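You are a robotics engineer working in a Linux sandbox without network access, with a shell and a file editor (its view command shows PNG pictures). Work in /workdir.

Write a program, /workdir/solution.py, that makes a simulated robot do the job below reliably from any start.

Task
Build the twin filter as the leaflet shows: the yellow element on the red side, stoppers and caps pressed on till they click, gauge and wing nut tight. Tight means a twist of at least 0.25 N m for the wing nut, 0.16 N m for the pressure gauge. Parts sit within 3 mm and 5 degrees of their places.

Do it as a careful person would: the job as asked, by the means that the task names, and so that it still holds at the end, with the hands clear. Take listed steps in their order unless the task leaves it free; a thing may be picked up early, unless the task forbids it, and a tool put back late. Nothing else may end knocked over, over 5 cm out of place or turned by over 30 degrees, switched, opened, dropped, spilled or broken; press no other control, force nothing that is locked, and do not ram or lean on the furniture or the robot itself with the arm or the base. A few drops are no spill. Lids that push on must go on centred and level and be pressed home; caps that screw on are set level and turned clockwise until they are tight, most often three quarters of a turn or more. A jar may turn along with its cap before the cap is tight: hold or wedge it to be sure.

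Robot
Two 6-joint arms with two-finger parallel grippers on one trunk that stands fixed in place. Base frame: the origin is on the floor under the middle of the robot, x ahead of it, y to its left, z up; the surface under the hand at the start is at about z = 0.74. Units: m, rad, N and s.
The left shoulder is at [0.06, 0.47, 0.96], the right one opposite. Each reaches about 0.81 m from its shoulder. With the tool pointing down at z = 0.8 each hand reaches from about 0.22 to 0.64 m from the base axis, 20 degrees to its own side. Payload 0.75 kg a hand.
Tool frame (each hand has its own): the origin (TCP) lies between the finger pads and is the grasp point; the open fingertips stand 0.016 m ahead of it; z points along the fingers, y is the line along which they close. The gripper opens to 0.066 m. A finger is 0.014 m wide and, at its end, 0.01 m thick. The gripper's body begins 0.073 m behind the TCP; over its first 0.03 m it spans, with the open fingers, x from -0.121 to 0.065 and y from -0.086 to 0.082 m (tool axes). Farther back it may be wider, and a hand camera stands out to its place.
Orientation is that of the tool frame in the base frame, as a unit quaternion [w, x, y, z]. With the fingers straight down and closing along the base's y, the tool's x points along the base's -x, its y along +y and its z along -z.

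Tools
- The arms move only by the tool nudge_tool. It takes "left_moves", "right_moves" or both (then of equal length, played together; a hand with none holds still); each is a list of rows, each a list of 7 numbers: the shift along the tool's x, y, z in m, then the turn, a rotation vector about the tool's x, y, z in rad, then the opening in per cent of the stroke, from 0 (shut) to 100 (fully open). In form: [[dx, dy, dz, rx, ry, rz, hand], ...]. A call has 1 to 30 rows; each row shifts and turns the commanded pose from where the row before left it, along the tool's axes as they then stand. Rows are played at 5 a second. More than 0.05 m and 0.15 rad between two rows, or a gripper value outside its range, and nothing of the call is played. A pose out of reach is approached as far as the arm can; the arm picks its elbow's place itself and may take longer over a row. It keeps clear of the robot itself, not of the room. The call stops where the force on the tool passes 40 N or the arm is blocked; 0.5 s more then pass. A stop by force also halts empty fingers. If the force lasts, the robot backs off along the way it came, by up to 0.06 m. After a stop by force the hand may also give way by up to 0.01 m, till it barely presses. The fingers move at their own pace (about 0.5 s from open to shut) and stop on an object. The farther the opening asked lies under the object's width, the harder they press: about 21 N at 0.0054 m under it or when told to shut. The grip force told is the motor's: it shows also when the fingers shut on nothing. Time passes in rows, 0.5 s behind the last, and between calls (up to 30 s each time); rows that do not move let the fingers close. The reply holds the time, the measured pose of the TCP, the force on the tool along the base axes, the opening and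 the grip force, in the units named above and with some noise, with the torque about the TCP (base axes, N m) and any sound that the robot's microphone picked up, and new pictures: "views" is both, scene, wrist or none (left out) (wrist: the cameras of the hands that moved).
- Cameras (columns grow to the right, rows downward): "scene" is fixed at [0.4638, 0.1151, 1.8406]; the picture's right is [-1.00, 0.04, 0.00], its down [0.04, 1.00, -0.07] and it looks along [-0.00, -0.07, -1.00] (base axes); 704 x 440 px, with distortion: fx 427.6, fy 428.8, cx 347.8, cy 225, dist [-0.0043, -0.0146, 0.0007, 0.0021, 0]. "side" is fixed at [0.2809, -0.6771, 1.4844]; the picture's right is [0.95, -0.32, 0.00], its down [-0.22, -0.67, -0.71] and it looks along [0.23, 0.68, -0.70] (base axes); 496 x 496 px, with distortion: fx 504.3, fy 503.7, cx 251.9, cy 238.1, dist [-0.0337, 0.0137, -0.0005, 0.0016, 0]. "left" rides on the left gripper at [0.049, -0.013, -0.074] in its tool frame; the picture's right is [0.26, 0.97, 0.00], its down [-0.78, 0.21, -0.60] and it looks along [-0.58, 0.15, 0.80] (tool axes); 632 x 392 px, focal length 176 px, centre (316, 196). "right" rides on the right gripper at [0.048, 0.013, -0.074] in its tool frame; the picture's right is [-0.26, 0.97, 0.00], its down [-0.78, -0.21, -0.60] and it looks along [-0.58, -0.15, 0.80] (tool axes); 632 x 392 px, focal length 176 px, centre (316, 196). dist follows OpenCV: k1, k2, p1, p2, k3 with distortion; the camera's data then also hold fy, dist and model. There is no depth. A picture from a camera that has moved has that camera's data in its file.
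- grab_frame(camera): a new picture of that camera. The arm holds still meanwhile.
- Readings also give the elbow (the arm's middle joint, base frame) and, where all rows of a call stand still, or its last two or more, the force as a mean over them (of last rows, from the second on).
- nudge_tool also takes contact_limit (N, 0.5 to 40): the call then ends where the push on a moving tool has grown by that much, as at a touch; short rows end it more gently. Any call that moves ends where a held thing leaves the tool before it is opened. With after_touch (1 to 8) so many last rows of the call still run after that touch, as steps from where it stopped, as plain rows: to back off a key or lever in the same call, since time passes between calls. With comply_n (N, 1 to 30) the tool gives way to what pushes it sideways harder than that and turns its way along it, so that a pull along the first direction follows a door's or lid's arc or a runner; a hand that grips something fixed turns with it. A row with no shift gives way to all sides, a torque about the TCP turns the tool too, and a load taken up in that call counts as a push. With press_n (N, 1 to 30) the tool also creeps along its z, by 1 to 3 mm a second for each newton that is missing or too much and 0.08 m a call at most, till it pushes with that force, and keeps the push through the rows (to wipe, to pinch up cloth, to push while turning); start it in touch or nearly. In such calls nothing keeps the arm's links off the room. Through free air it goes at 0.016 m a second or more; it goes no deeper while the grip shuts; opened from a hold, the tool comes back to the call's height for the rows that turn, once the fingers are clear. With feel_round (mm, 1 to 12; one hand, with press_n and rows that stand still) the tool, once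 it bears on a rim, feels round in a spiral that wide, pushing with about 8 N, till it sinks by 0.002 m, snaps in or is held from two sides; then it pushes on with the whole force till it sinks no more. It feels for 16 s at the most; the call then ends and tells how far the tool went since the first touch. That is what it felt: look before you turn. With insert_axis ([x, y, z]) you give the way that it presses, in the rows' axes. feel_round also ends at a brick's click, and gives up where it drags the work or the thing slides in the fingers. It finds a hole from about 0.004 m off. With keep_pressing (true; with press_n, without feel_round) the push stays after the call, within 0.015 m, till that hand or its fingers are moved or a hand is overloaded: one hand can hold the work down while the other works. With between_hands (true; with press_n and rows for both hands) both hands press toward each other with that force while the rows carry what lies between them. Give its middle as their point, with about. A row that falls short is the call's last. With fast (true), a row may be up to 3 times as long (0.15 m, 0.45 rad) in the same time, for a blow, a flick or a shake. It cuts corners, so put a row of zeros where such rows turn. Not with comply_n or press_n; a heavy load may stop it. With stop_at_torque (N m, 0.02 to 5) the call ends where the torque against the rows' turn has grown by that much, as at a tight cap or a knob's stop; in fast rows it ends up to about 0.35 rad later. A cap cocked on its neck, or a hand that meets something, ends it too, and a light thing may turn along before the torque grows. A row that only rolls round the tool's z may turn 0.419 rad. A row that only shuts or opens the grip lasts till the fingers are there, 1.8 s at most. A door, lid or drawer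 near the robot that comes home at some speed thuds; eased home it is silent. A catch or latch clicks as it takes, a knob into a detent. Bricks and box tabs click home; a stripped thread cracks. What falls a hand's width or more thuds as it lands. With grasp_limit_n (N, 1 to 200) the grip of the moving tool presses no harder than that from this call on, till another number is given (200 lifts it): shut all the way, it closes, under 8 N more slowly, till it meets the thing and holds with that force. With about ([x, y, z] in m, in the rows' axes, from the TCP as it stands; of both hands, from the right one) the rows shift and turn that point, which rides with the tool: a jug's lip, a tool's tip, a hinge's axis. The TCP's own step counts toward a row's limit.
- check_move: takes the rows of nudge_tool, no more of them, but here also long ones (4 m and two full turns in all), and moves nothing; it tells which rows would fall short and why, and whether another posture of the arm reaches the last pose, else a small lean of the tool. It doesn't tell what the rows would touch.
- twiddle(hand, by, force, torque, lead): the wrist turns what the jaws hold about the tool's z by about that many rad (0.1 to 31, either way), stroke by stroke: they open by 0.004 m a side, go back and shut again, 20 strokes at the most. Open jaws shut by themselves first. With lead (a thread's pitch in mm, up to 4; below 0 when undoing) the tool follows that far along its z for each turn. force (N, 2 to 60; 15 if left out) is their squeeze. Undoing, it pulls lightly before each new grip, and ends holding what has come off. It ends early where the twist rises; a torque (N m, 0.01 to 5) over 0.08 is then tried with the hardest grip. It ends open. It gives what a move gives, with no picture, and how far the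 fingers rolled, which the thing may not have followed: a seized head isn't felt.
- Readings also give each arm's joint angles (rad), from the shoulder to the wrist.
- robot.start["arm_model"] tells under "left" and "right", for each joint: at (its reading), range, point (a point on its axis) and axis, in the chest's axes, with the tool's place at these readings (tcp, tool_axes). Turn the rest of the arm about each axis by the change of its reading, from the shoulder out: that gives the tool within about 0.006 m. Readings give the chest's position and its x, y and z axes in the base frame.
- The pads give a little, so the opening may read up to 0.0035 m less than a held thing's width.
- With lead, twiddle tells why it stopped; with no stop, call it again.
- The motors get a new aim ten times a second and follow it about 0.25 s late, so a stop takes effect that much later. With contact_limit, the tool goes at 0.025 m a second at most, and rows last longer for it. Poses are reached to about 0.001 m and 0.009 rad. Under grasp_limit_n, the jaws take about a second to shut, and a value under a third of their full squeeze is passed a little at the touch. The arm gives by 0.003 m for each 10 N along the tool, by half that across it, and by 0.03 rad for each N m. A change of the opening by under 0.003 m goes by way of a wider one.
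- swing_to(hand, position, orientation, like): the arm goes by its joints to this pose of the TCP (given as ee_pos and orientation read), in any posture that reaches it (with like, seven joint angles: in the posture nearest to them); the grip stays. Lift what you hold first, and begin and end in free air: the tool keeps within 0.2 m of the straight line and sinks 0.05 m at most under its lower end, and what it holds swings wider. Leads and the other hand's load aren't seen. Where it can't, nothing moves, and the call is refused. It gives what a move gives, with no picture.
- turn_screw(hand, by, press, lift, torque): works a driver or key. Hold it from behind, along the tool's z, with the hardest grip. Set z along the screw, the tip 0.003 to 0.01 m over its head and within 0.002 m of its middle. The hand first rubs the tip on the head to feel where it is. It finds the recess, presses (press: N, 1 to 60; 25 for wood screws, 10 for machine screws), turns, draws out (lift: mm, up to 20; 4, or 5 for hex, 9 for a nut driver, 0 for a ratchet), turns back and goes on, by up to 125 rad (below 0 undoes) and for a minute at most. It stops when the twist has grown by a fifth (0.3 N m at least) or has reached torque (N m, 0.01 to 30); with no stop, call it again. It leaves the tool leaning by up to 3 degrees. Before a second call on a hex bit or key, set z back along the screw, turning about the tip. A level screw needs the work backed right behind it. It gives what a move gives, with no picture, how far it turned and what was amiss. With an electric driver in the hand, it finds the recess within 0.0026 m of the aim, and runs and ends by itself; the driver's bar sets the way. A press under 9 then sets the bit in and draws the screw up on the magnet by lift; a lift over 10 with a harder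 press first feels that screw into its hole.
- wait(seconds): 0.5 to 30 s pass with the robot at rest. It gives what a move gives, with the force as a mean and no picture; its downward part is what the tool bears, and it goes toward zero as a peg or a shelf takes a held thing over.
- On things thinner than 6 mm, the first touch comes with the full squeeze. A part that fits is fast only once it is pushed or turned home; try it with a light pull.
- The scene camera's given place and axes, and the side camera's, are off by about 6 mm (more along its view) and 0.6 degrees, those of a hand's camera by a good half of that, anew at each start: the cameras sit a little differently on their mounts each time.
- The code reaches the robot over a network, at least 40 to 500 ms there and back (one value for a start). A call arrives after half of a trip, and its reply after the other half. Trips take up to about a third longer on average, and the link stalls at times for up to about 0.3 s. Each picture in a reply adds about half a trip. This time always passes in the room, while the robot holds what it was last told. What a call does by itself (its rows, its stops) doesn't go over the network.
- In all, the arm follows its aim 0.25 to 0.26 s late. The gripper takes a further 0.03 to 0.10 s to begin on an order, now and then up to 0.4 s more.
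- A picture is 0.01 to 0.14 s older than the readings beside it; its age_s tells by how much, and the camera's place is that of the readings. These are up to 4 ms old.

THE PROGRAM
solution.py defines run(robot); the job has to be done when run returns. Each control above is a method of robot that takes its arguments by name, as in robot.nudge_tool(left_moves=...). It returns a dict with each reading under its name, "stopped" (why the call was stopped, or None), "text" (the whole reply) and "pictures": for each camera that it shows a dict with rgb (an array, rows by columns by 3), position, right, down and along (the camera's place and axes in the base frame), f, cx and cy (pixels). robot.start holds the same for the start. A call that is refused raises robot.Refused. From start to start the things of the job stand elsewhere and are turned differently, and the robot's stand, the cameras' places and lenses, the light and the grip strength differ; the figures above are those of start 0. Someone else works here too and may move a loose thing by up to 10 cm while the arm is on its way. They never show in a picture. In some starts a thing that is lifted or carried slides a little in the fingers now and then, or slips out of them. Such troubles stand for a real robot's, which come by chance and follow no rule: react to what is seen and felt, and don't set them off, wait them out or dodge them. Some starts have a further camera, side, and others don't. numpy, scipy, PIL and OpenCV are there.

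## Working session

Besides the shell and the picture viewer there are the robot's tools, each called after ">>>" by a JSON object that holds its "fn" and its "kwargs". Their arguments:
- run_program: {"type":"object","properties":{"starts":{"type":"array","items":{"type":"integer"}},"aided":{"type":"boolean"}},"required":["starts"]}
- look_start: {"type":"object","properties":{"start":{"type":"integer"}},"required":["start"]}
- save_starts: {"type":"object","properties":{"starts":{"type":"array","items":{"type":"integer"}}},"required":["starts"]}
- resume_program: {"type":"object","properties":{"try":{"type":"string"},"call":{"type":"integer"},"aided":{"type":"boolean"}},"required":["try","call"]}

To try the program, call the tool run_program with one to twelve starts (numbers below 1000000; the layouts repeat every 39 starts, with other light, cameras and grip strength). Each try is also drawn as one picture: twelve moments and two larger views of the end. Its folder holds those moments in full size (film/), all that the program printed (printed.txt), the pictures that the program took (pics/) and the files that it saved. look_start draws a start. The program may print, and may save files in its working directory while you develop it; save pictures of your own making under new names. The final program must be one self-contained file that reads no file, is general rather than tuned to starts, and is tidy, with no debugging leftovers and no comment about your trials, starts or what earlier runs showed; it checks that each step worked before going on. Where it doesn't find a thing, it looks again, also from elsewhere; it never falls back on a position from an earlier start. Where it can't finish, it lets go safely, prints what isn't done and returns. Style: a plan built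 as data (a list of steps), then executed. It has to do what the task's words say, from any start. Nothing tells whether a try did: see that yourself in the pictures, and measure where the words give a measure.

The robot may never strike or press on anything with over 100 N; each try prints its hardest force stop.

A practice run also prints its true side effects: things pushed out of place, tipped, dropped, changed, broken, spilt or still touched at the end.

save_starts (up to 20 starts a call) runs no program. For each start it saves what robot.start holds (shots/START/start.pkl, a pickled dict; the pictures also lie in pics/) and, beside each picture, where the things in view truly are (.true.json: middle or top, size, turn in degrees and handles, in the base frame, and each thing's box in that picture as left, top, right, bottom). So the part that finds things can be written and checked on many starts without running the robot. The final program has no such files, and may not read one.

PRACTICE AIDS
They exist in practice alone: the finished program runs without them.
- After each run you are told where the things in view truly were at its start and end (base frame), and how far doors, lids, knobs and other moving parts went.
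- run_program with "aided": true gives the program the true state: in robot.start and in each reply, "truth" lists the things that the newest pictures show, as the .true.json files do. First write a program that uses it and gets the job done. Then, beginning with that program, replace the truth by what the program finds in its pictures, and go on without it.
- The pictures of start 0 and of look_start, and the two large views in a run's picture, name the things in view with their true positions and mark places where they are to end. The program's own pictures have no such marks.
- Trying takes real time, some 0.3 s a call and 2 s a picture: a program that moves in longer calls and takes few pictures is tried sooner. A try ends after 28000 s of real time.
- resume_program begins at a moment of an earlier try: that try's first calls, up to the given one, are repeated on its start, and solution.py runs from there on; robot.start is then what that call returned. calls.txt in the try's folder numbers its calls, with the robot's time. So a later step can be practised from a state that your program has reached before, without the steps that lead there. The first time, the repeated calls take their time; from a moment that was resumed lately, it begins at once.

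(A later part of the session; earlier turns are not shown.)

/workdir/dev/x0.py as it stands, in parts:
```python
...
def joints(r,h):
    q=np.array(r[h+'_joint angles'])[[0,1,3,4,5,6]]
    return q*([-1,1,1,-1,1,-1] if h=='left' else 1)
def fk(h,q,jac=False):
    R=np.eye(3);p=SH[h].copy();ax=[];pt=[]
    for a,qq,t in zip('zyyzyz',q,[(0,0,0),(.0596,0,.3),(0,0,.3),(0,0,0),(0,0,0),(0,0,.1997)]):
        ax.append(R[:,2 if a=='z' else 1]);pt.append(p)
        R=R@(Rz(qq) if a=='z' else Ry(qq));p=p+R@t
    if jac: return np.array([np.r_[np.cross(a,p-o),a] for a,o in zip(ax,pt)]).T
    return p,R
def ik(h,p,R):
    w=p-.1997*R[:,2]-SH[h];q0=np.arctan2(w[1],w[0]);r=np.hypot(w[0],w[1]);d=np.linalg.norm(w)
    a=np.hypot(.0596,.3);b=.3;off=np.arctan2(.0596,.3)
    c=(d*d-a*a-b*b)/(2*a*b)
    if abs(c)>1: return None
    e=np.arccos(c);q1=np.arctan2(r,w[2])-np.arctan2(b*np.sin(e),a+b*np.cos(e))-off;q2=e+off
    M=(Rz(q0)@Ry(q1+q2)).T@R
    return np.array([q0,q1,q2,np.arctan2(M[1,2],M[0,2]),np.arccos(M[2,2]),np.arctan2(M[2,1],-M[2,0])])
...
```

```bash
cd /workdir; cat > tmp/fr.py <<'E'
import sys; sys.path.insert(0,'dev')
from x0 import *
import matplotlib
E
python3 tmp/fr.py; cat > tmp/fr.py <<'E'
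import sys; sys.path.insert(0,'dev')
from x0 import *
np.set_printoptions(precision=1,suppress=True,linewidth=200,formatter={'float':lambda x:'%6.1f'%x})
for run in ['005_start9','005_start37']:
    log=pickle.load(open(f'runs/{run}/log.pkl','rb'))
    h='right';prev=None;E=[];TT=[]
    for i,r in enumerate(log):
        if r.get('hand')!=h: continue
        q=joints(r,h);qc=ik(h,*r['cmd'][h]);tau=fk(h,q,True).T@np.r_[r[h+'_contact_force'],r[h+'_ft_torque']]
        if r['tag']=='fr':
            if run[-1]=='9' and i<45+0: print(i,'%4.1f'%(r['t']-prev[2]),'dc',(qc-prev[1])*1e3,'dq',(q-prev[0])*1e3,'c-q',(qc-q)*1e3,'tau',tau*10)
            E.append(qc-q);TT.append(tau)
        prev=(q,qc,r['t'])
    E=np.array(E)*1e3;TT=np.array(TT)
    for a in (slice(0,30),slice(30,60)):
        print('min',E[a].min(0),'max',E[a].max(0))
        print([np.round(np.polyfit(TT[a,j],E[a,j],1),1).tolist()+[round(float(np.std(E[a,j]-np.polyval(np.polyfit(TT[a,j],E[a,j],1),TT[a,j]))),1)] for j in range(6)])
E
python3 tmp/fr.py
```

```text
25  0.9 dc [ -10.0    8.9   -2.2   12.1    1.6   -4.9] dq [  -2.0    7.0   -2.0    4.0   -2.0    0.0] c-q [  -7.4   13.6   -6.4   -1.9   -2.3    5.2] tau [   2.3    9.2   31.2   -0.2   16.5   -0.5]
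26  1.2 dc [  37.0   16.1  -35.0  -50.7   34.3    6.4] dq [  28.0   19.0  -36.0  -44.0   32.0    9.0] c-q [   1.6   10.7   -5.4   -8.7   -0.0    2.6] tau [  -4.5    5.2   29.7   -1.2   15.9   -0.1]
27  1.1 dc [-147.7   45.4 -106.2  101.6  137.2 -129.8] dq [-142.0   45.0 -103.0   98.0  132.0 -129.0] c-q [  -4.1   11.1   -8.6   -5.0    5.2    1.8] tau [   2.8    5.2   27.1    0.1   14.7    0.1]
28  1.4 dc [ 116.5  -67.8  150.2  -53.4 -177.7  123.7] dq [ 109.0  -31.0  132.0  -49.0 -169.0  117.0] c-q [   3.4  -25.7    9.5   -9.5   -3.6    8.5] tau [  -1.4   -0.6  -28.4    0.2  -16.9    0.3]
29  0.9 dc [  16.6   -3.8  -40.3  -51.2   52.9   43.6] dq [  19.0   -4.0  -22.0  -50.0   42.0   49.0] c-q [   0.9  -25.5   -8.8  -10.7    7.4    3.1] tau [  -5.6   18.7   14.3   -2.4   -1.2   -0.2]
30  1.4 dc [ -13.2   53.9   40.7  -18.1 -105.8  -58.9] dq [  -7.0   19.0   19.0  -18.0  -87.0  -55.0] c-q [  -5.2    9.4   12.9  -10.7  -11.4   -0.7] tau [   4.6   -9.8  -12.9    2.5   -2.2    0.2]
31  0.8 dc [   4.7  -51.9  -17.6   63.3   69.1   18.0] dq [   0.0  -15.0    0.0   52.0   54.0   11.0] c-q [  -0.5  -27.5   -4.7    0.6    3.7    6.3] tau [  -1.2   17.0   10.7   -1.1   -3.0    0.0]
32  1.3 dc [   2.1  -11.1   33.1  -36.8  -47.0   31.4] dq [   3.0  -16.0   19.0  -31.0  -37.0   35.0] c-q [  -1.4  -22.7    9.4   -5.3   -6.3    2.7] tau [  -3.3    2.5  -23.8   -0.8  -15.2    0.2]
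33  1.0 dc [  42.3   10.5  -80.2   91.6  187.5 -104.6] dq [  42.0    0.0  -59.0   84.0  173.0  -96.0] c-q [  -1.0  -12.2  -11.7    2.3    8.2   -5.9] tau [  -0.7   16.8   16.7   -1.4    0.6    0.1]
34  1.5 dc [ -48.6   -9.3   71.3  -65.6 -163.6   66.8] dq [ -42.0    0.0   49.0  -59.0 -149.0   59.0] c-q [  -7.6  -21.5   10.6   -4.3   -6.4    1.9] tau [   1.2   -3.2  -24.4    0.8  -13.1   -0.2]
35  0.8 dc [  -8.9   -2.7   32.6    1.3  -39.5   15.3] dq [  -8.0   -2.0   35.0    0.0  -41.0   16.0] c-q [  -8.6  -22.3    8.2   -3.0   -4.9    1.2] tau [   0.7   -3.3  -30.9   -0.1  -17.0   -0.1]
36  1.5 dc [  43.1   30.9  -39.6  109.6   55.8   87.7] dq [  34.0    0.0  -27.0  108.0   48.0   84.0] c-q [   0.6    8.6   -4.4   -1.5    2.9    4.9] tau [   1.6    4.6   25.3   -1.5   12.9   -0.5]
37  1.0 dc [ -28.0  -14.4  -13.1 -101.7   -0.2  -77.7] dq [ -21.0    0.0  -14.0  -96.0    7.0  -67.0] c-q [  -6.4   -5.8   -3.4   -7.2   -4.2   -5.8] tau [  -0.6   10.3   23.6    0.4   12.3    0.4]
38  1.3 dc [ -18.2   13.8  -37.7   -1.7   23.3   -6.5] dq [ -20.0    0.0  -35.0   -2.0   13.0  -12.0] c-q [  -4.6    8.0   -6.1   -6.9    6.1   -0.3] tau [   2.6    7.2   30.1    0.8   15.2   -0.1]
39  1.0 dc [ 108.1  -79.3   87.1 -122.5  -93.1  191.2] dq [ 101.0  -43.0   67.0 -119.0  -79.0  185.0] c-q [   2.6  -28.3   14.0  -10.5   -8.1    5.9] tau [  -1.0    2.0  -25.7   -1.1  -16.2    0.2]
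40  1.5 dc [ -87.5   82.1  -61.9  112.5   73.9 -178.6] dq [ -79.0   43.0  -42.0  105.0   65.0 -173.0] c-q [  -6.0   10.8   -5.9   -3.0    0.8    0.3] tau [   3.0    9.3   31.8    1.0   15.3   -0.1]
41  0.8 dc [  35.9  -38.0   13.9  -17.7   10.8   10.0] dq [  30.0    2.0   -2.0  -14.0   12.0    9.0] c-q [  -0.1  -29.2   10.0   -6.8   -0.4    1.3] tau [  -3.4    5.2  -17.0   -1.2  -15.9    0.1]
42  1.5 dc [  -3.6  110.6  -77.9   17.0  -44.0  115.3] dq [   0.0   73.0  -68.0   14.0  -35.0  115.0] c-q [  -3.7    8.4    0.1   -3.8   -9.4    1.5] tau [  -0.6    6.1   29.0   -0.2   16.9   -0.1]
43  1.0 dc [ -39.9  -96.6   84.1   22.6   31.8 -164.0] dq [ -37.0  -62.0   73.0   21.0   17.0 -157.0] c-q [  -6.6  -26.1   11.2   -2.1    5.5   -5.4] tau [   3.1    1.7  -25.1    0.7  -19.8   -0.5]
44  1.3 dc [ -22.7   25.2  -62.7   21.8   62.2  -52.7] dq [ -24.0    0.0  -43.0   23.0   63.0  -59.0] c-q [  -5.3   -0.9   -8.5   -3.3    4.7    0.9] tau [   0.7    9.6   20.5   -0.2    7.3    0.1]
min [  -8.6  -29.2  -15.4  -11.7  -11.4   -5.9] max [   3.9   13.9   14.0    2.3    8.5   10.4]
[[-8.7, -2.2, 2.7], [2.0, -7.0, 16.9], [-3.2, 2.1, 3.8], [-8.8, -5.6, 3.4], [1.5, -1.1, 5.6], [-1.3, 2.5, 4.3]]
min [  -7.5  -37.4  -20.1  -13.3  -16.3   -9.6] max [   3.9   13.1   16.3    1.7    9.3    9.7]
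[[-5.8, -1.2, 3.0], [2.0, -14.3, 17.6], [-3.1, -0.9, 4.5], [9.3, -6.2, 4.0], [2.2, -1.7, 4.8], [9.1, 1.8, 4.3]]
min [  -5.4  -32.5  -11.8   -5.8  -13.0   -8.9] max [   5.6   11.0   18.2    5.1   13.2    7.9]
[[-5.2, -0.4, 3.1], [0.6, -8.6, 16.7], [-3.2, 2.5, 3.7], [-5.7, -0.6, 2.9], [1.3, -1.9, 5.1], [-34.2, -0.3, 4.3]]
min [  -7.6  -38.7  -20.5   -9.3  -11.1   -9.7] max [   5.1    7.2   15.6    8.5   15.4    6.5]
[[-5.3, -0.4, 3.4], [2.0, -15.3, 16.1], [-3.1, -2.6, 5.1], [-4.3, 0.1, 4.5], [1.2, 1.1, 5.4], [-21.8, -0.7, 4.2]]Traceback (most recent call last):
  File "/workdir/tmp/fr.py", line 3, in <module>
    import matplotlib
ModuleNotFoundError: No module named 'matplotlib'
```

```bash
cd /workdir; cat > dev/view.py <<'E'
import cv2,numpy as np,pickle
def mont(ims,cols,path='/workdir/tmp/c.png',s=1,labels=None):
    H=max(i.shape[0] for i in ims);W=max(i.shape[1] for i in ims);out=[]
    for k,i in enumerate(ims):
        if i.ndim==2: i=np.dstack([i]*3)
        i=np.pad(np.clip(i,0,255).astype(np.uint8),((0,H-i.shape[0]),(0,W-i.shape[1]),(0,0)))
        i=np.ascontiguousarray(cv2.resize(i,None,fx=s,fy=s,interpolation=cv2.INTER_CUBIC if s>1 else cv2.INTER_AREA))
        if labels is not None: cv2.putText(i,str(labels[k]),(3,14),0,.5,(255,0,255),1)
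        out.append(i)
    while len(out)%cols: out.append(out[0]*0)
    cv2.imwrite(path,np.vstack([np.hstack(out[r:r+cols]) for r in range(0,len(out),cols)])[:,:,::-1])
def load(run): return pickle.load(open(f'/workdir/runs/{run}/log.pkl','rb'))
E
python3 - <<'E'
import sys; sys.path.insert(0,'dev')
from view import *
L=load('005_start9')
I=[i for i,r in enumerate(L) if r.get('tag')=='base']
print(I)
I=[10,11,12,13,16,17,20,21,22]
mont([L[i]['pictures']['right']['rgb'][:260,130:520] for i in I],3,s=1.5,labels=I)
E
```

```text
[3, 4, 5, 6, 7, 8, 9, 10, 11, 12, 13, 14, 15, 16, 17, 18, 19, 20, 21, 22, 23]
```

View /workdir/tmp/c.png

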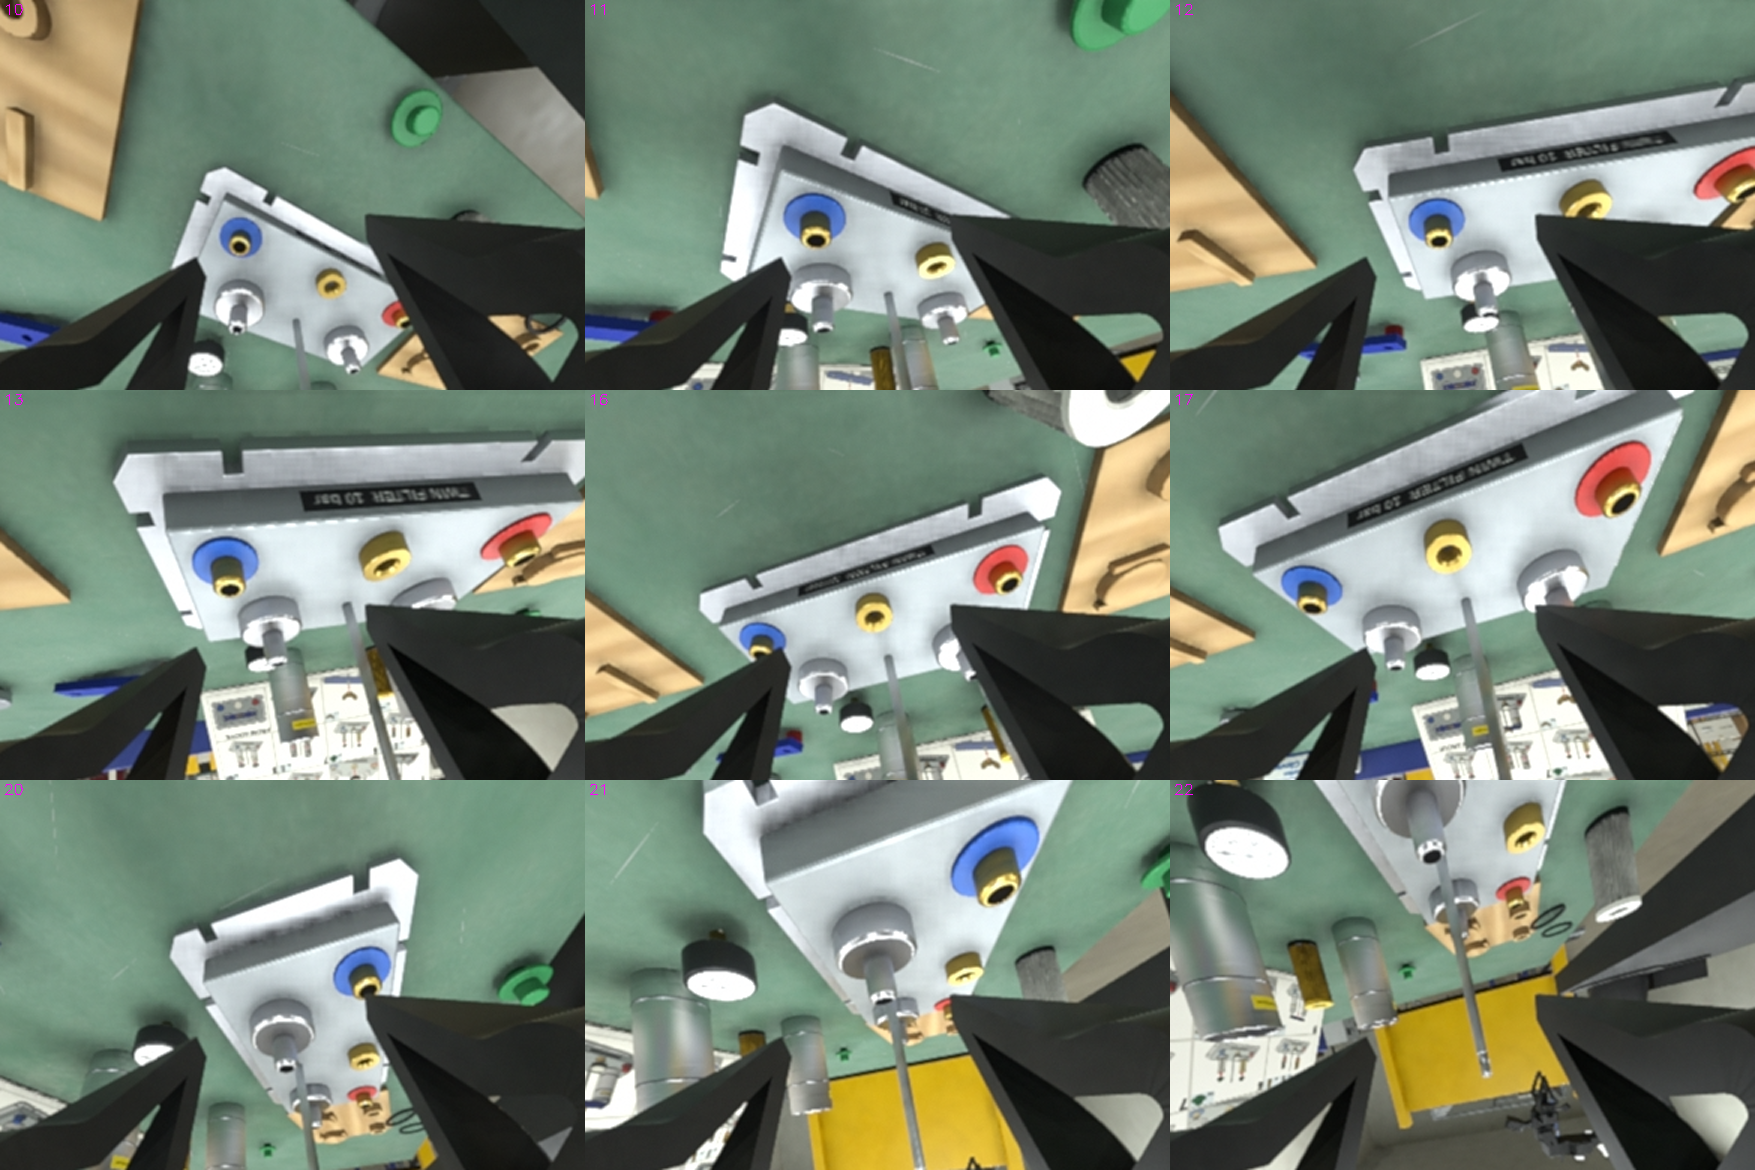

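```bash
cd /workdir; python3 - <<'E'
import sys; sys.path.insert(0,'dev')
from view import *
L=load('005_start37')
I=[i for i,r in enumerate(L) if r.get('tag')=='grip' and 'left' in r['pictures'] ]
print(I)
I=I[:6]
mont([L[i]['pictures']['left']['rgb'][::-1,::-1][:,100:540]**.7*5.2 for i in I],3,s=1.3,labels=I)
I=[i for i,r in enumerate(L) if r.get('tag')=='grip' and 'side' in r['pictures'] ]
print(I)
mont([L[i]['pictures']['side']['rgb'][60:300,130:400]**.7*5.2 for i in I],3,'tmp/a.png',s=2,labels=I)
E
```

```text
[87, 89, 93, 97, 101, 105, 109]
[90, 94, 98, 102, 106, 110]
```

View /workdir/tmp/c.png

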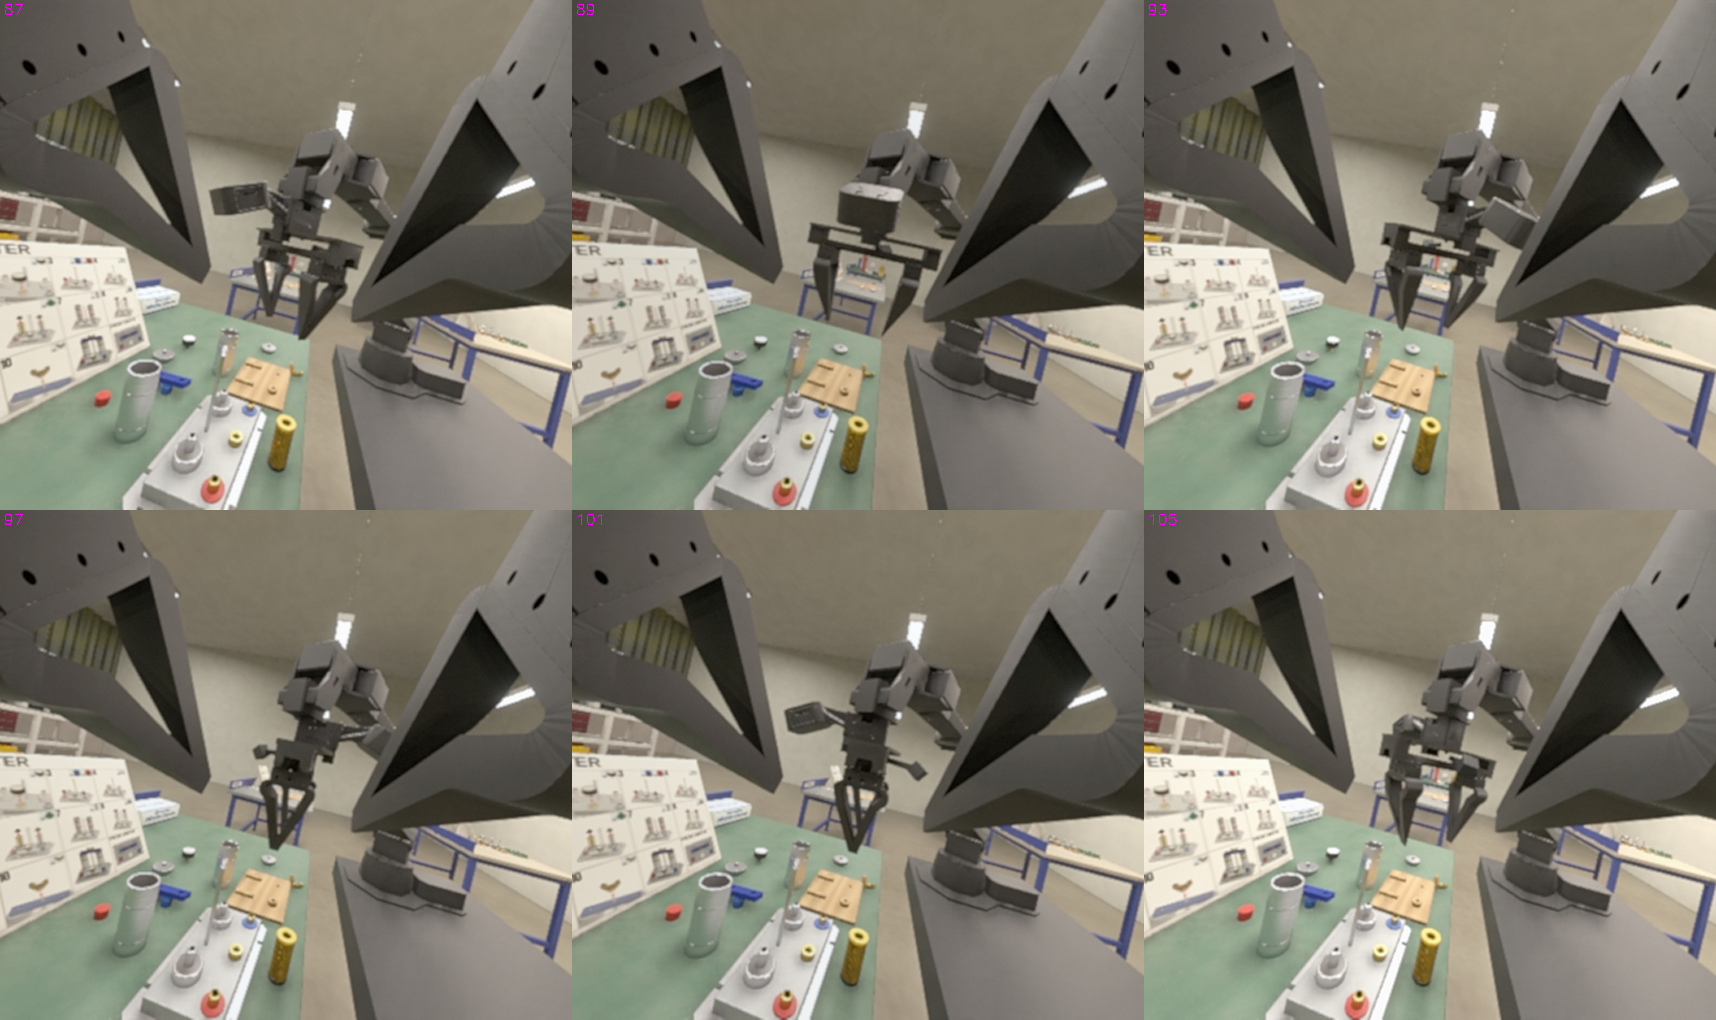

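```bash
cd /workdir; cat >> dev/view.py <<'E'
def proj(P,X):
    d=X-P['position'];z=d@P['along']
    return np.stack([P['cx']+P['f']*(d@P['right'])/z,P['cy']+P.get('fy',P['f'])*(d@P['down'])/z],-1)
def rect(P,o,ex,ey,xr,yr,s=3,grid=10):
    xs=np.arange(xr[0],xr[1],1/s);ys=np.arange(yr[0],yr[1],1/s)
    uv=proj(P,o+xs[None,:,None]*1e-3*ex+ys[:,None,None]*1e-3*ey).astype(np.float32)
    im=cv2.remap(P['rgb'],uv[...,0],uv[...,1],cv2.INTER_CUBIC);im=(255*(im/255.)**.6).astype(np.uint8)
    for x in range(-300,300,grid):
        for y in range(-300,300,grid):
            cv2.circle(im,(int((x-xr[0])*s),int((y-yr[0])*s)),1 if x%50 or y%50 else 2,(255,0,0) if x and y else (0,255,255),-1)
    return im
E
python3 - <<'E'
import sys; sys.path.insert(0,'dev')
from view import *
from x0 import *
out=[]
for run in ['005_start37','005_start9']:
  L=load(run)
  for i,a in [(101,0),(89,1)]:
    p,R=fk('right',joints(L[i],'right'))
    out.append(rect(L[i]['pictures']['left'],p,R[:,a],R[:,2],(-140,110),(-220,40),3))
mont(out,2)
E
```

```text
(no output)
```

View /workdir/tmp/c.png

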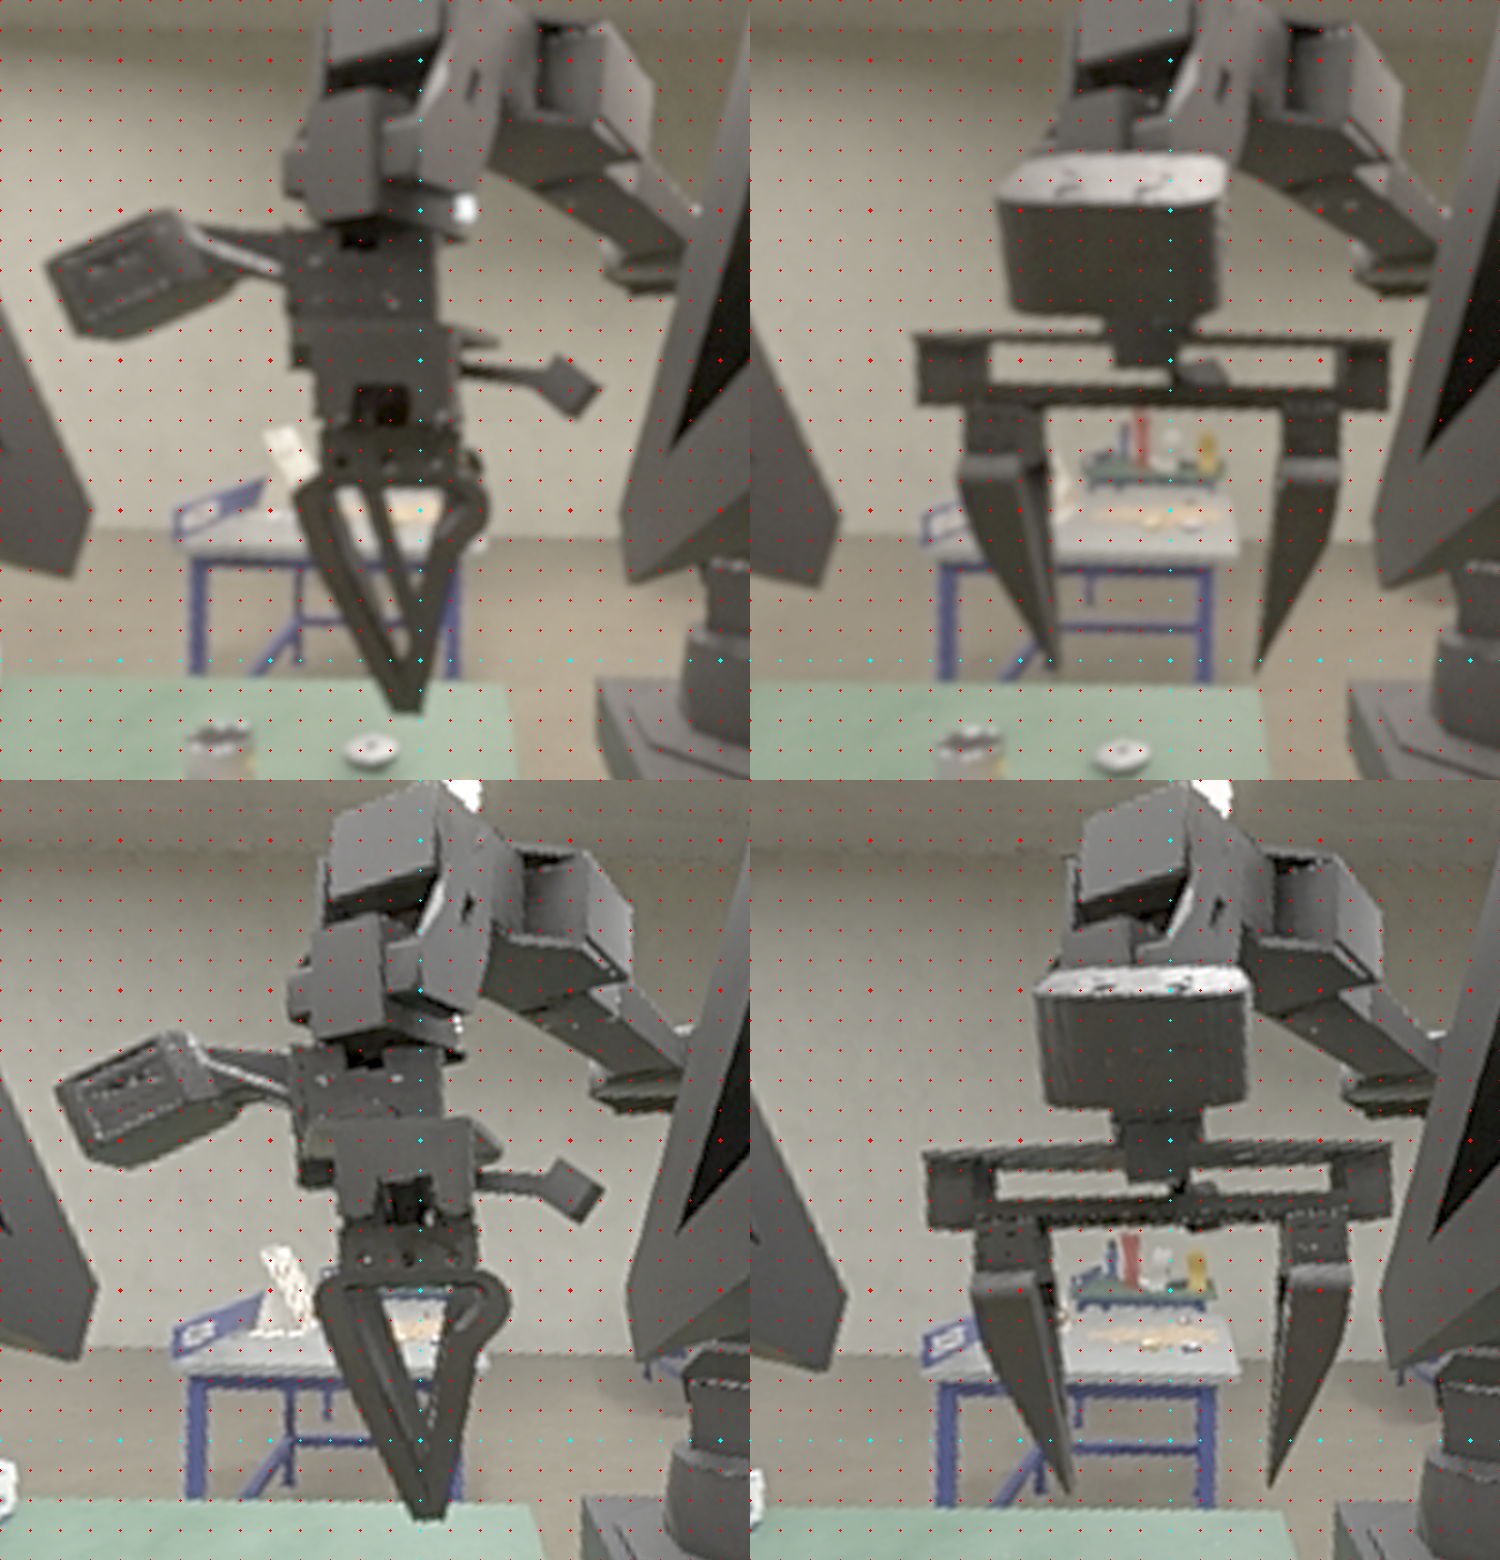

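```bash
cd /workdir; mkdir -p src; cat > src/a_geometry.py <<'E'
import math
from dataclasses import dataclass, field
from functools import lru_cache

import cv2
import numpy as np
from scipy.spatial.transform import Rotation

MM = 0.001
DEG = math.pi / 180
UP = np.array([0.0, 0.0, 1.0])
TABLE = 0.74
SIDES = ("left", "right")


# ---------------------------------------------------------------- rigid motions

def rot(vector):
    return cv2.Rodrigues(np.asarray(vector, float).reshape(3, 1))[0]


def rotvec(matrix):
    return Rotation.from_matrix(matrix).as_rotvec()


def rot_y(angle):
    c, s = math.cos(angle), math.sin(angle)
    return np.array([[c, 0, s], [0, 1, 0], [-s, 0, c]])


def rot_z(angle):
    c, s = math.cos(angle), math.sin(angle)
    return np.array([[c, -s, 0], [s, c, 0], [0, 0, 1]])


def frame(origin=(0, 0, 0), axes=None):
    pose = np.eye(4)
    pose[:3, 3] = origin
    if axes is not None:
        pose[:3, :3] = axes
    return pose


def inverse(pose):
    return frame(-pose[:3, :3].T @ pose[:3, 3], pose[:3, :3].T)


def apply(pose, points):
    return np.asarray(points, float) @ pose[:3, :3].T + pose[:3, 3]


def shifted(pose, shift):
    return frame(pose[:3, 3] + shift, pose[:3, :3])


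def nudged(pose, twist):
    """The pose shifted by twist[:3] and turned about its own origin by twist[3:]."""
    return frame(pose[:3, 3] + twist[:3], rot(twist[3:]) @ pose[:3, :3])


def offset(start, end):
    """The twist that takes start to end, see nudged."""
    return np.r_[end[:3, 3] - start[:3, 3], rotvec(end[:3, :3] @ start[:3, :3].T)]


def norm(vector):
    return float(np.linalg.norm(vector))


def unit(vector):
    return np.asarray(vector, float) / max(norm(vector), 1e-12)


def skew(v):
    return np.array([[0, -v[2], v[1]], [v[2], 0, -v[0]], [-v[1], v[0], 0.0]])


def lever(arm):
    """Maps a twist about one point to the same motion about a point that lies arm away."""
    matrix = np.eye(6)
    matrix[:3, 3:] = -skew(arm)
    return matrix


def turn_between(start, end):
    """The smallest turn, as a rotation vector, that takes one direction to the other."""
    axis = np.cross(start, end)
    return unit(axis) * math.atan2(norm(axis), float(np.dot(start, end)))


def wrap(angle, period=2 * math.pi):
    return (angle + period / 2) % period - period / 2


def heading(vector):
    return math.atan2(vector[1], vector[0])


def tilt(pose):
    return math.acos(max(-1.0, min(1.0, pose[2, 2])))


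def spread(shift, turn):
    """The covariance of a twist, from standard deviations in mm and degrees."""
    return np.diag(np.r_[np.broadcast_to(shift, 3) * MM, np.broadcast_to(turn, 3) * DEG] ** 2)
E
cat > src/b_shapes.py <<'E'
from a_geometry import *  #dev


# ---------------------------------------------------------------- shapes

class Shape:
    """A body of upright round and convex pieces. Sizes are given in mm.

    rounds: (x, y, radius, bore radius, bottom, top); slabs: (outline, bottom, top), the
    outline counter-clockwise; marks: polylines that show as edges but hide nothing.
    """

    def __init__(self, rounds=(), slabs=(), marks=(), pitch=3.0):
        self.rounds = np.array(rounds, float).reshape(-1, 6) * MM
        self.slabs = [(np.array(outline, float) * MM, low * MM, high * MM) for outline, low, high in slabs]
        self.pitch = pitch * MM
        lines, circles = [np.array(mark, float) * MM for mark in marks], []
        for outline, low, high in self.slabs:
            loop = np.vstack([outline, outline[:1]])
            lines += [np.c_[loop, np.full(len(loop), z)] for z in (low, high)]
            lines += [np.array([[x, y, low], [x, y, high]]) for x, y in outline if high - low > 2 * self.pitch]
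        for x, y, radius, bore, low, high in self.rounds:
            heights = (low, high) if high - low > 1.5 * MM else (high,)
            circles += [(x, y, r, z) for r in (radius, bore) if r > 0 for z in heights]
        samples = [self.along(a, b) for line in lines for a, b in zip(line, line[1:])]
        samples += [self.around(*circle) for circle in circles]
        self.points = np.vstack([points for points, _ in samples])
        self.tangents = np.vstack([tangents for _, tangents in samples])
        self.low, self.high = self.points.min(0), self.points.max(0)
        self.middle = (self.low + self.high) / 2
        self.reach = float(np.linalg.norm(self.points - self.middle, axis=1).max())
        self.planes = [self.faces(*slab) for slab in self.slabs]

    def along(self, start, end):
        count = max(1, int(norm(end - start) / self.pitch / 1.5))
        share = (np.arange(count)[:, None] + 0.5) / count
        return start + share * (end - start), np.tile(unit(end - start), (count, 1))

    def around(self, x, y, radius, z):
        count = max(12, int(2 * math.pi * radius / self.pitch))
        angle = np.arange(count) * 2 * math.pi / count
        cos, sin = np.cos(angle), np.sin(angle)
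        return np.c_[x + radius * cos, y + radius * sin, np.full(count, z)], np.c_[-sin, cos, 0 * cos]

    @staticmethod
    def faces(outline, low, high):
        side = np.roll(outline, -1, 0) - outline
        normals = np.c_[side[:, 1], -side[:, 0], np.zeros(len(side))] / np.linalg.norm(side, axis=1)[:, None]
        return np.vstack([normals, UP, -UP]), np.r_[(normals[:, :2] * outline).sum(1), high, -low]

    def edges(self, eye):
        """Points and tangents of all edges, the round pieces' outlines from this eye included."""
        points, tangents = [self.points], [self.tangents]
        for x, y, radius, _, low, high in self.rounds:
            if high - low < 3.5 * MM:
                continue
            away = eye[:2] - (x, y)
            half = math.acos(min(1.0, radius / max(norm(away), 1e-6)))
            for angle in (heading(away) - half, heading(away) + half):
                foot = np.array([x + radius * math.cos(angle), y + radius * math.sin(angle), low])
                line = self.along(foot, foot + UP * (high - low))
                points.append(line[0])
                tangents.append(line[1])
        return np.vstack(points), np.vstack(tangents)

    def hides(self, points, eye, grow=-0.3 * MM):
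        """Which of the points the body, grown by that much, hides from the eye."""
        ray = eye - points
        ray = np.where(np.abs(ray) < 1e-9, 1e-9, ray)
        hidden = np.zeros(len(points), bool)
        for normals, limits in self.planes:
            rate = ray @ normals.T
            step = (limits + grow - points @ normals.T) / np.where(np.abs(rate) < 1e-12, 1e-12, rate)
            enter = np.where(rate < 0, step, 0).max(1).clip(0)
            hidden |= np.where(rate >= 0, step, 1).min(1) > enter
        if len(self.rounds):
            x, y, radius, bore, low, high = self.rounds.T[:, :, None]
            dx, dy = points[:, 0] - x, points[:, 1] - y
            flat = ray[:, 0] ** 2 + ray[:, 1] ** 2
            nearest = -(dx * ray[:, 0] + dy * ray[:, 1]) / flat
            miss = (dx ** 2 + dy ** 2) / flat - nearest ** 2
            outer = np.sqrt(((radius + grow) ** 2 / flat - miss).clip(0))
            inner = np.sqrt((((bore > 0) * (bore - grow).clip(0)) ** 2 / flat - miss).clip(0))
            bottom, top = (low - grow - points[:, 2]) / ray[:, 2], (high + grow - points[:, 2]) / ray[:, 2]
            enter = np.maximum(np.minimum(bottom, top), nearest - outer).clip(0)
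            leave = np.minimum(np.maximum(bottom, top), nearest + outer).clip(None, 1)
            hidden |= ((leave > enter) & ((enter < nearest - inner) | (leave > nearest + inner))).any(0)
        return hidden

    def distance(self, points):
        """How far each point lies from the body, bores counted as filled; below 0 inside."""
        best = np.full(len(points), 1.0)
        for normals, limits in self.planes:
            best = np.minimum(best, (points @ normals.T - limits).max(1))
        for x, y, radius, _, low, high in self.rounds:
            side = np.hypot(points[:, 0] - x, points[:, 1] - y) - radius
            end = np.maximum(low - points[:, 2], points[:, 2] - high)
            best = np.minimum(best, np.hypot(side.clip(0), end.clip(0)) + np.maximum(side, end).clip(None, 0))
        return best


def box(x0, x1, y0, y1, corner=0.0):
    if not corner:
        return [(x0, y0), (x1, y0), (x1, y1), (x0, y1)]
    c = corner
    return [(x0 + c, y0), (x1 - c, y0), (x1, y0 + c), (x1, y1 - c),
            (x1 - c, y1), (x0 + c, y1), (x0, y1 - c), (x0, y0 + c)]
E
cat > src/d_fitting.py <<'E'
from b_shapes import *  #dev


# ---------------------------------------------------------------- pictures and edge fitting

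class Picture:
    """One camera picture, made a plain pinhole view, with its edge maps."""

    BINS = 8

    def __init__(self, data):
        self.rgb = np.ascontiguousarray(data["rgb"])
        self.focal = np.array([data["f"], data.get("fy", data["f"])], float)
        self.centre = np.array([data["cx"], data["cy"]], float) - 0.5
        if "dist" in data:
            matrix = np.array([[self.focal[0], 0, self.centre[0]], [0, self.focal[1], self.centre[1]], [0, 0, 1]])
            self.rgb = cv2.undistort(self.rgb, matrix, np.array(data["dist"], float))
        axes = np.array([data["right"], data["down"], data["along"]], float).T
        self.pose = frame(data["position"], Rotation.from_matrix(axes).as_matrix())
        self.height, self.width = self.rgb.shape[:2]
        self.blind = np.zeros((self.height, self.width), bool)
        self.tones = self.to_tones(self.rgb)
        self.maps = {}

    @staticmethod
    def to_tones(rgb):
        """Brightness and two colour differences, scaled so that like steps count alike."""
        red, green, blue = np.moveaxis(np.sqrt(rgb.astype(np.float32) + 12) * 16, -1, 0)
        tones = np.dstack([(red + green + blue) / 3, (red - green) * 0.8, (red + green - 2 * blue) * 0.4])
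        return cv2.GaussianBlur(tones, (0, 0), 0.6)

    def pixels(self, local):
        """Pixels of points given in the camera's own frame."""
        return local[..., :2] / local[..., 2:].clip(5 * MM) * self.focal + self.centre

    def project(self, points):
        return self.pixels(apply(inverse(self.pose), points))

    def rays(self, pixels):
        flat = (np.asarray(pixels, float) - self.centre) / self.focal
        return np.concatenate([flat, np.ones(flat.shape[:-1] + (1,))], -1) @ self.pose[:3, :3].T

    def on_level(self, pixels, z):
        rays = self.rays(pixels)
        return self.pose[:3, 3] + rays * (z - self.pose[2, 3]) / rays[..., 2:].clip(None, -1e-3)

    def shows(self, pixels, margin=3):
        column, row = np.round(pixels).astype(int).T
        inside = (column >= margin) & (column < self.width - margin) & (row >= margin) & (row < self.height - margin)
        return inside & ~self.blind[row.clip(0, self.height - 1), column.clip(0, self.width - 1)]

    def edge_map(self, slack):
        """For each edge direction, how well an edge within slack pixels agrees with it."""
        if not self.maps:
            gx, gy = (cv2.Sobel(self.tones, cv2.CV_32F, *order, scale=1 / 8) for order in ((1, 0), (0, 1)))
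            xx, yy, xy = (gx * gx).sum(2), (gy * gy).sum(2), (gx * gy).sum(2)
            power = np.hypot(xx - yy, 2 * xy)
            local = cv2.blur(power, (7, 7))
            strength = power / (power + 0.7 * local + 9) * ~self.blind
            self.maps[0] = np.array([
                strength * (((xx - yy) * math.cos(a) + 2 * xy * math.sin(a)) / (power + 1e-6)).clip(0) ** 3
                for a in np.arange(self.BINS) * 2 * math.pi / self.BINS], np.float32)
        if slack not in self.maps:
            kernel = cv2.getStructuringElement(cv2.MORPH_ELLIPSE, (2 * slack + 1,) * 2)
            wide = np.array([cv2.GaussianBlur(cv2.dilate(m, kernel), (0, 0), 0.6 * slack) for m in self.maps[0]])
            self.maps[slack] = wide - 0.5 * np.array([cv2.blur(m, (25, 25)) for m in wide])
        return self.maps[slack]

    def edge_peaks(self, pixels, normals, span):
        """Offsets and weights of the edges that cross each normal within span pixels."""
        steps = np.arange(-span - 1, span + 1.01, 0.5)
        line = pixels[:, None] + steps[:, None] * normals[:, None]
        across = normals[:, None, ::-1] * (1, -1)
        profile = sum(cv2.remap(self.tones, (line + side * across).astype(np.float32), None, cv2.INTER_LINEAR,
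                                borderMode=cv2.BORDER_REPLICATE) for side in (-1, 0, 1)) / 3
        slope = np.linalg.norm(profile[:, 2:] - profile[:, :-2], axis=2)
        before, here, after = slope[:, :-2], slope[:, 1:-1], slope[:, 2:]
        bend = (2 * here - before - after).clip(1e-6)
        offsets = steps[2:-2] + 0.25 * ((after - before) / bend).clip(-1, 1)
        weights = here ** 2 / (here ** 2 + 25 + 0.1 * slope.max(1, keepdims=True) ** 2)
        weights = weights * ((here > before) & (here >= after))
        best = np.argsort(-weights, axis=1)[:, :4]
        return np.take_along_axis(offsets, best, 1), np.take_along_axis(weights, best, 1)


@dataclass
class Fit:
    """A fitted pose, its covariance, the share of edge points found and how many were in view."""
    pose: np.ndarray
    cov: np.ndarray
    score: float
    count: int
    surprise: float = 0.0

    def merit(self):
        return (self.score - 0.3) * math.sqrt(self.count) - 0.03 * self.surprise


def visible_edges(picture, shape, pose, others=()):
    """The shape's edge points (turned, about its origin) in sight, with their pixels and normals."""
    eye = picture.pose[:3, 3]
    local_eye = apply(inverse(pose), eye)
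    points, tangents = shape.edges(local_eye)
    to_camera = inverse(picture.pose) @ pose
    seen = apply(to_camera, points)
    pixels = picture.pixels(seen)
    keep = np.flatnonzero((seen[:, 2] > 0.015) & picture.shows(pixels))
    keep = keep[~shape.hides(points[keep], local_eye)]
    for other, other_pose in others:
        back = inverse(other_pose)
        keep = keep[~other.hides(apply(back @ pose, points[keep]), apply(back, eye), 1.0 * MM)]
    flow = picture.pixels(apply(to_camera, points[keep] + tangents[keep] * MM)) - pixels[keep]
    normals = flow[:, ::-1] * (1, -1) / np.linalg.norm(flow, axis=1, keepdims=True).clip(1e-9)
    return points[keep] @ pose[:3, :3].T, pixels[keep], normals, keep


def pixel_rates(picture, pose, arms):
    """How the pixels of points at arms from the pose's origin move with a twist: (n, 2, 6)."""
    axes = picture.pose[:3, :3]
    local = (arms + pose[:3, 3] - picture.pose[:3, 3]) @ axes
    depth = local[:, 2, None, None]
    shift = (axes.T[:2] - (local[:, :2, None] / depth) * axes.T[2]) / depth * picture.focal[:, None]
    return np.concatenate([shift, np.cross(arms[:, None], shift)], 2)


def refine(pictures, shape, pose, prior, cov, others=(), blurs=(2.5, 1.5, 0.9, 0.6)):
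    """Pulls the shape's edges onto the pictures' edges, held by a prior pose with covariance."""
    stiffness = np.linalg.inv(cov)
    firmness, score, count = stiffness, 0.0, 0
    for blur in blurs:
        rows, offsets, weights = [], [], []
        for picture in pictures:
            arms, pixels, normals, _ = visible_edges(picture, shape, pose, others)
            if len(arms):
                rows.append(np.einsum("ni,nij->nj", normals, pixel_rates(picture, pose, arms)))
                peaks = picture.edge_peaks(pixels, normals, math.ceil(2 * blur + 1))
                offsets.append(peaks[0])
                weights.append(peaks[1])
        if sum(map(len, rows)) < 8:
            return Fit(pose, cov, 0.0, 0)
        rows, offsets, weights = np.vstack(rows), np.vstack(offsets), np.vstack(weights)
        count, twist, pull = len(rows), np.zeros(6), offset(pose, prior)
        trust = min(1.0, math.sqrt(60 / count)) / max(blur, 0.8) ** 2
        for _ in range(4):
            match = weights * np.exp(-0.5 * ((offsets - (rows @ twist)[:, None]) / blur) ** 2)
            share = match / (match.sum(1, keepdims=True) + 0.2)
            firmness = stiffness + trust * (rows.T * share.sum(1)) @ rows
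            twist = np.linalg.solve(firmness, trust * rows.T @ (share * offsets).sum(1) + stiffness @ pull)
        score = float((weights * np.exp(-0.5 * (offsets - (rows @ twist)[:, None]) ** 2 / 0.8)).max(1).mean())
        pose = nudged(pose, twist)
    error = offset(prior, pose)
    return Fit(pose, np.linalg.inv(firmness), score, count, float(error @ stiffness @ error))


def likely_poses(picture, shape, prior, cov, others=(), keep=4, tries=1500):
    """Tries many poses around the prior against the edge maps; gives the best that differ."""
    arms, _, normals, _ = visible_edges(picture, shape, prior, others)
    if len(arms) < 8:
        return [prior]
    rng = np.random.default_rng(len(arms))
    chosen = rng.permutation(len(arms))[:160]
    arms, normals = arms[chosen], normals[chosen]
    bins = np.round(np.arctan2(normals[:, 1], normals[:, 0]) / math.pi * picture.BINS).astype(int) % picture.BINS
    root, axes = np.linalg.cholesky(cov), picture.pose[:3, :3]
    origin = prior[:3, 3] - picture.pose[:3, 3]

    def rate(draws, slack):
        twists = draws @ root.T
        turns = Rotation.from_rotvec(twists[:, 3:]).as_matrix()
        local = arms @ (turns.transpose(0, 2, 1) @ axes) + ((origin + twists[:, :3]) @ axes)[:, None]
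        pixels = picture.pixels(local)
        column = (pixels[..., 0] + 0.5).astype(int).clip(0, picture.width - 1)
        row = (pixels[..., 1] + 0.5).astype(int).clip(0, picture.height - 1)
        return picture.edge_map(slack)[bins, row, column].mean(1) - 0.003 * (draws ** 2).sum(1), pixels

    rates = pixel_rates(picture, prior, arms) @ root
    gains, ways = np.linalg.eigh(np.einsum("nij,nik->jk", rates, rates) / len(arms))
    draws = np.vstack([np.zeros(6), rng.normal(size=(tries, 6))])
    for slack, jitter in ((3, 2.5), (3, 1.5), (1, 0.8)):
        best = draws[np.argsort(-rate(draws, slack)[0])[:40]]
        steps = np.minimum(0.5, jitter / np.sqrt(gains.clip(1e-9))) / 1.5
        draws = np.vstack([best, np.repeat(best, 12, 0) + (rng.normal(size=(len(best) * 12, 6)) * steps) @ ways.T])
    scores, pixels = rate(draws, 1)
    found = []
    for index in np.argsort(-scores)[:200]:
        if all(np.abs(pixels[index] - pixels[other]).mean() > 1.5 for other in found):
            found.append(index)
            if len(found) == keep:
                break
    return [nudged(prior, root @ draws[index]) for index in found]


def locate(picture, shape, prior, cov, others=(), keep=3, tries=1500):
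    """The best fit of the shape near the prior pose."""
    starts = likely_poses(picture, shape, prior, cov, others, keep, tries)
    return max((refine([picture], shape, start, prior, cov, others) for start in starts), key=Fit.merit)
E
cat >> dev/view.py <<'E'
def overlay(pic,items,s=3,box=None,others=()):
    from d_fitting import visible_edges
    im=cv2.resize(pic.rgb,None,fx=s,fy=s,interpolation=cv2.INTER_CUBIC);allp=[]
    for k,(sh,T) in enumerate(items):
        _,px,_,_=visible_edges(pic,sh,T,others);allp.append(px)
        for u in px: cv2.circle(im,(int((u[0]+.5)*s*4),int((u[1]+.5)*s*4)),4,[(255,0,255),(0,255,255),(255,128,0)][k%3],-1,cv2.LINE_AA,2)
    if box=='auto':
        p=np.vstack(allp)
        box=(max(0,int(p[:,0].min()-10)),max(0,int(p[:,1].min()-10)),int(p[:,0].max()+10),int(p[:,1].max()+10)) if len(p) else None
    return im if box is None else im[int(box[1]*s):int(box[3]*s),int(box[0]*s):int(box[2]*s)]
E
cat > tmp/base0.py <<'E'
import sys; sys.path[:0]=['dev','src']
from view import *
from d_fitting import *
out=[]
for i in (2,10,27,33):
    d=pickle.load(open(f'shots/{i}/start.pkl','rb'));b=json=__import__('json').load(open(f'shots/{i}/pics/000_scene.true.json'))['things'][0]
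    R=rot_z(b['yaw']*DEG);c=np.array(b['centre']);c[2]=.764
    out.append(rect(d['pictures']['scene'],c,R[:,0],-R[:,1],(-140,140),(-90,90),3))
mont(out,2)
E
python3 tmp/base0.py
```

```text
(no output)
```

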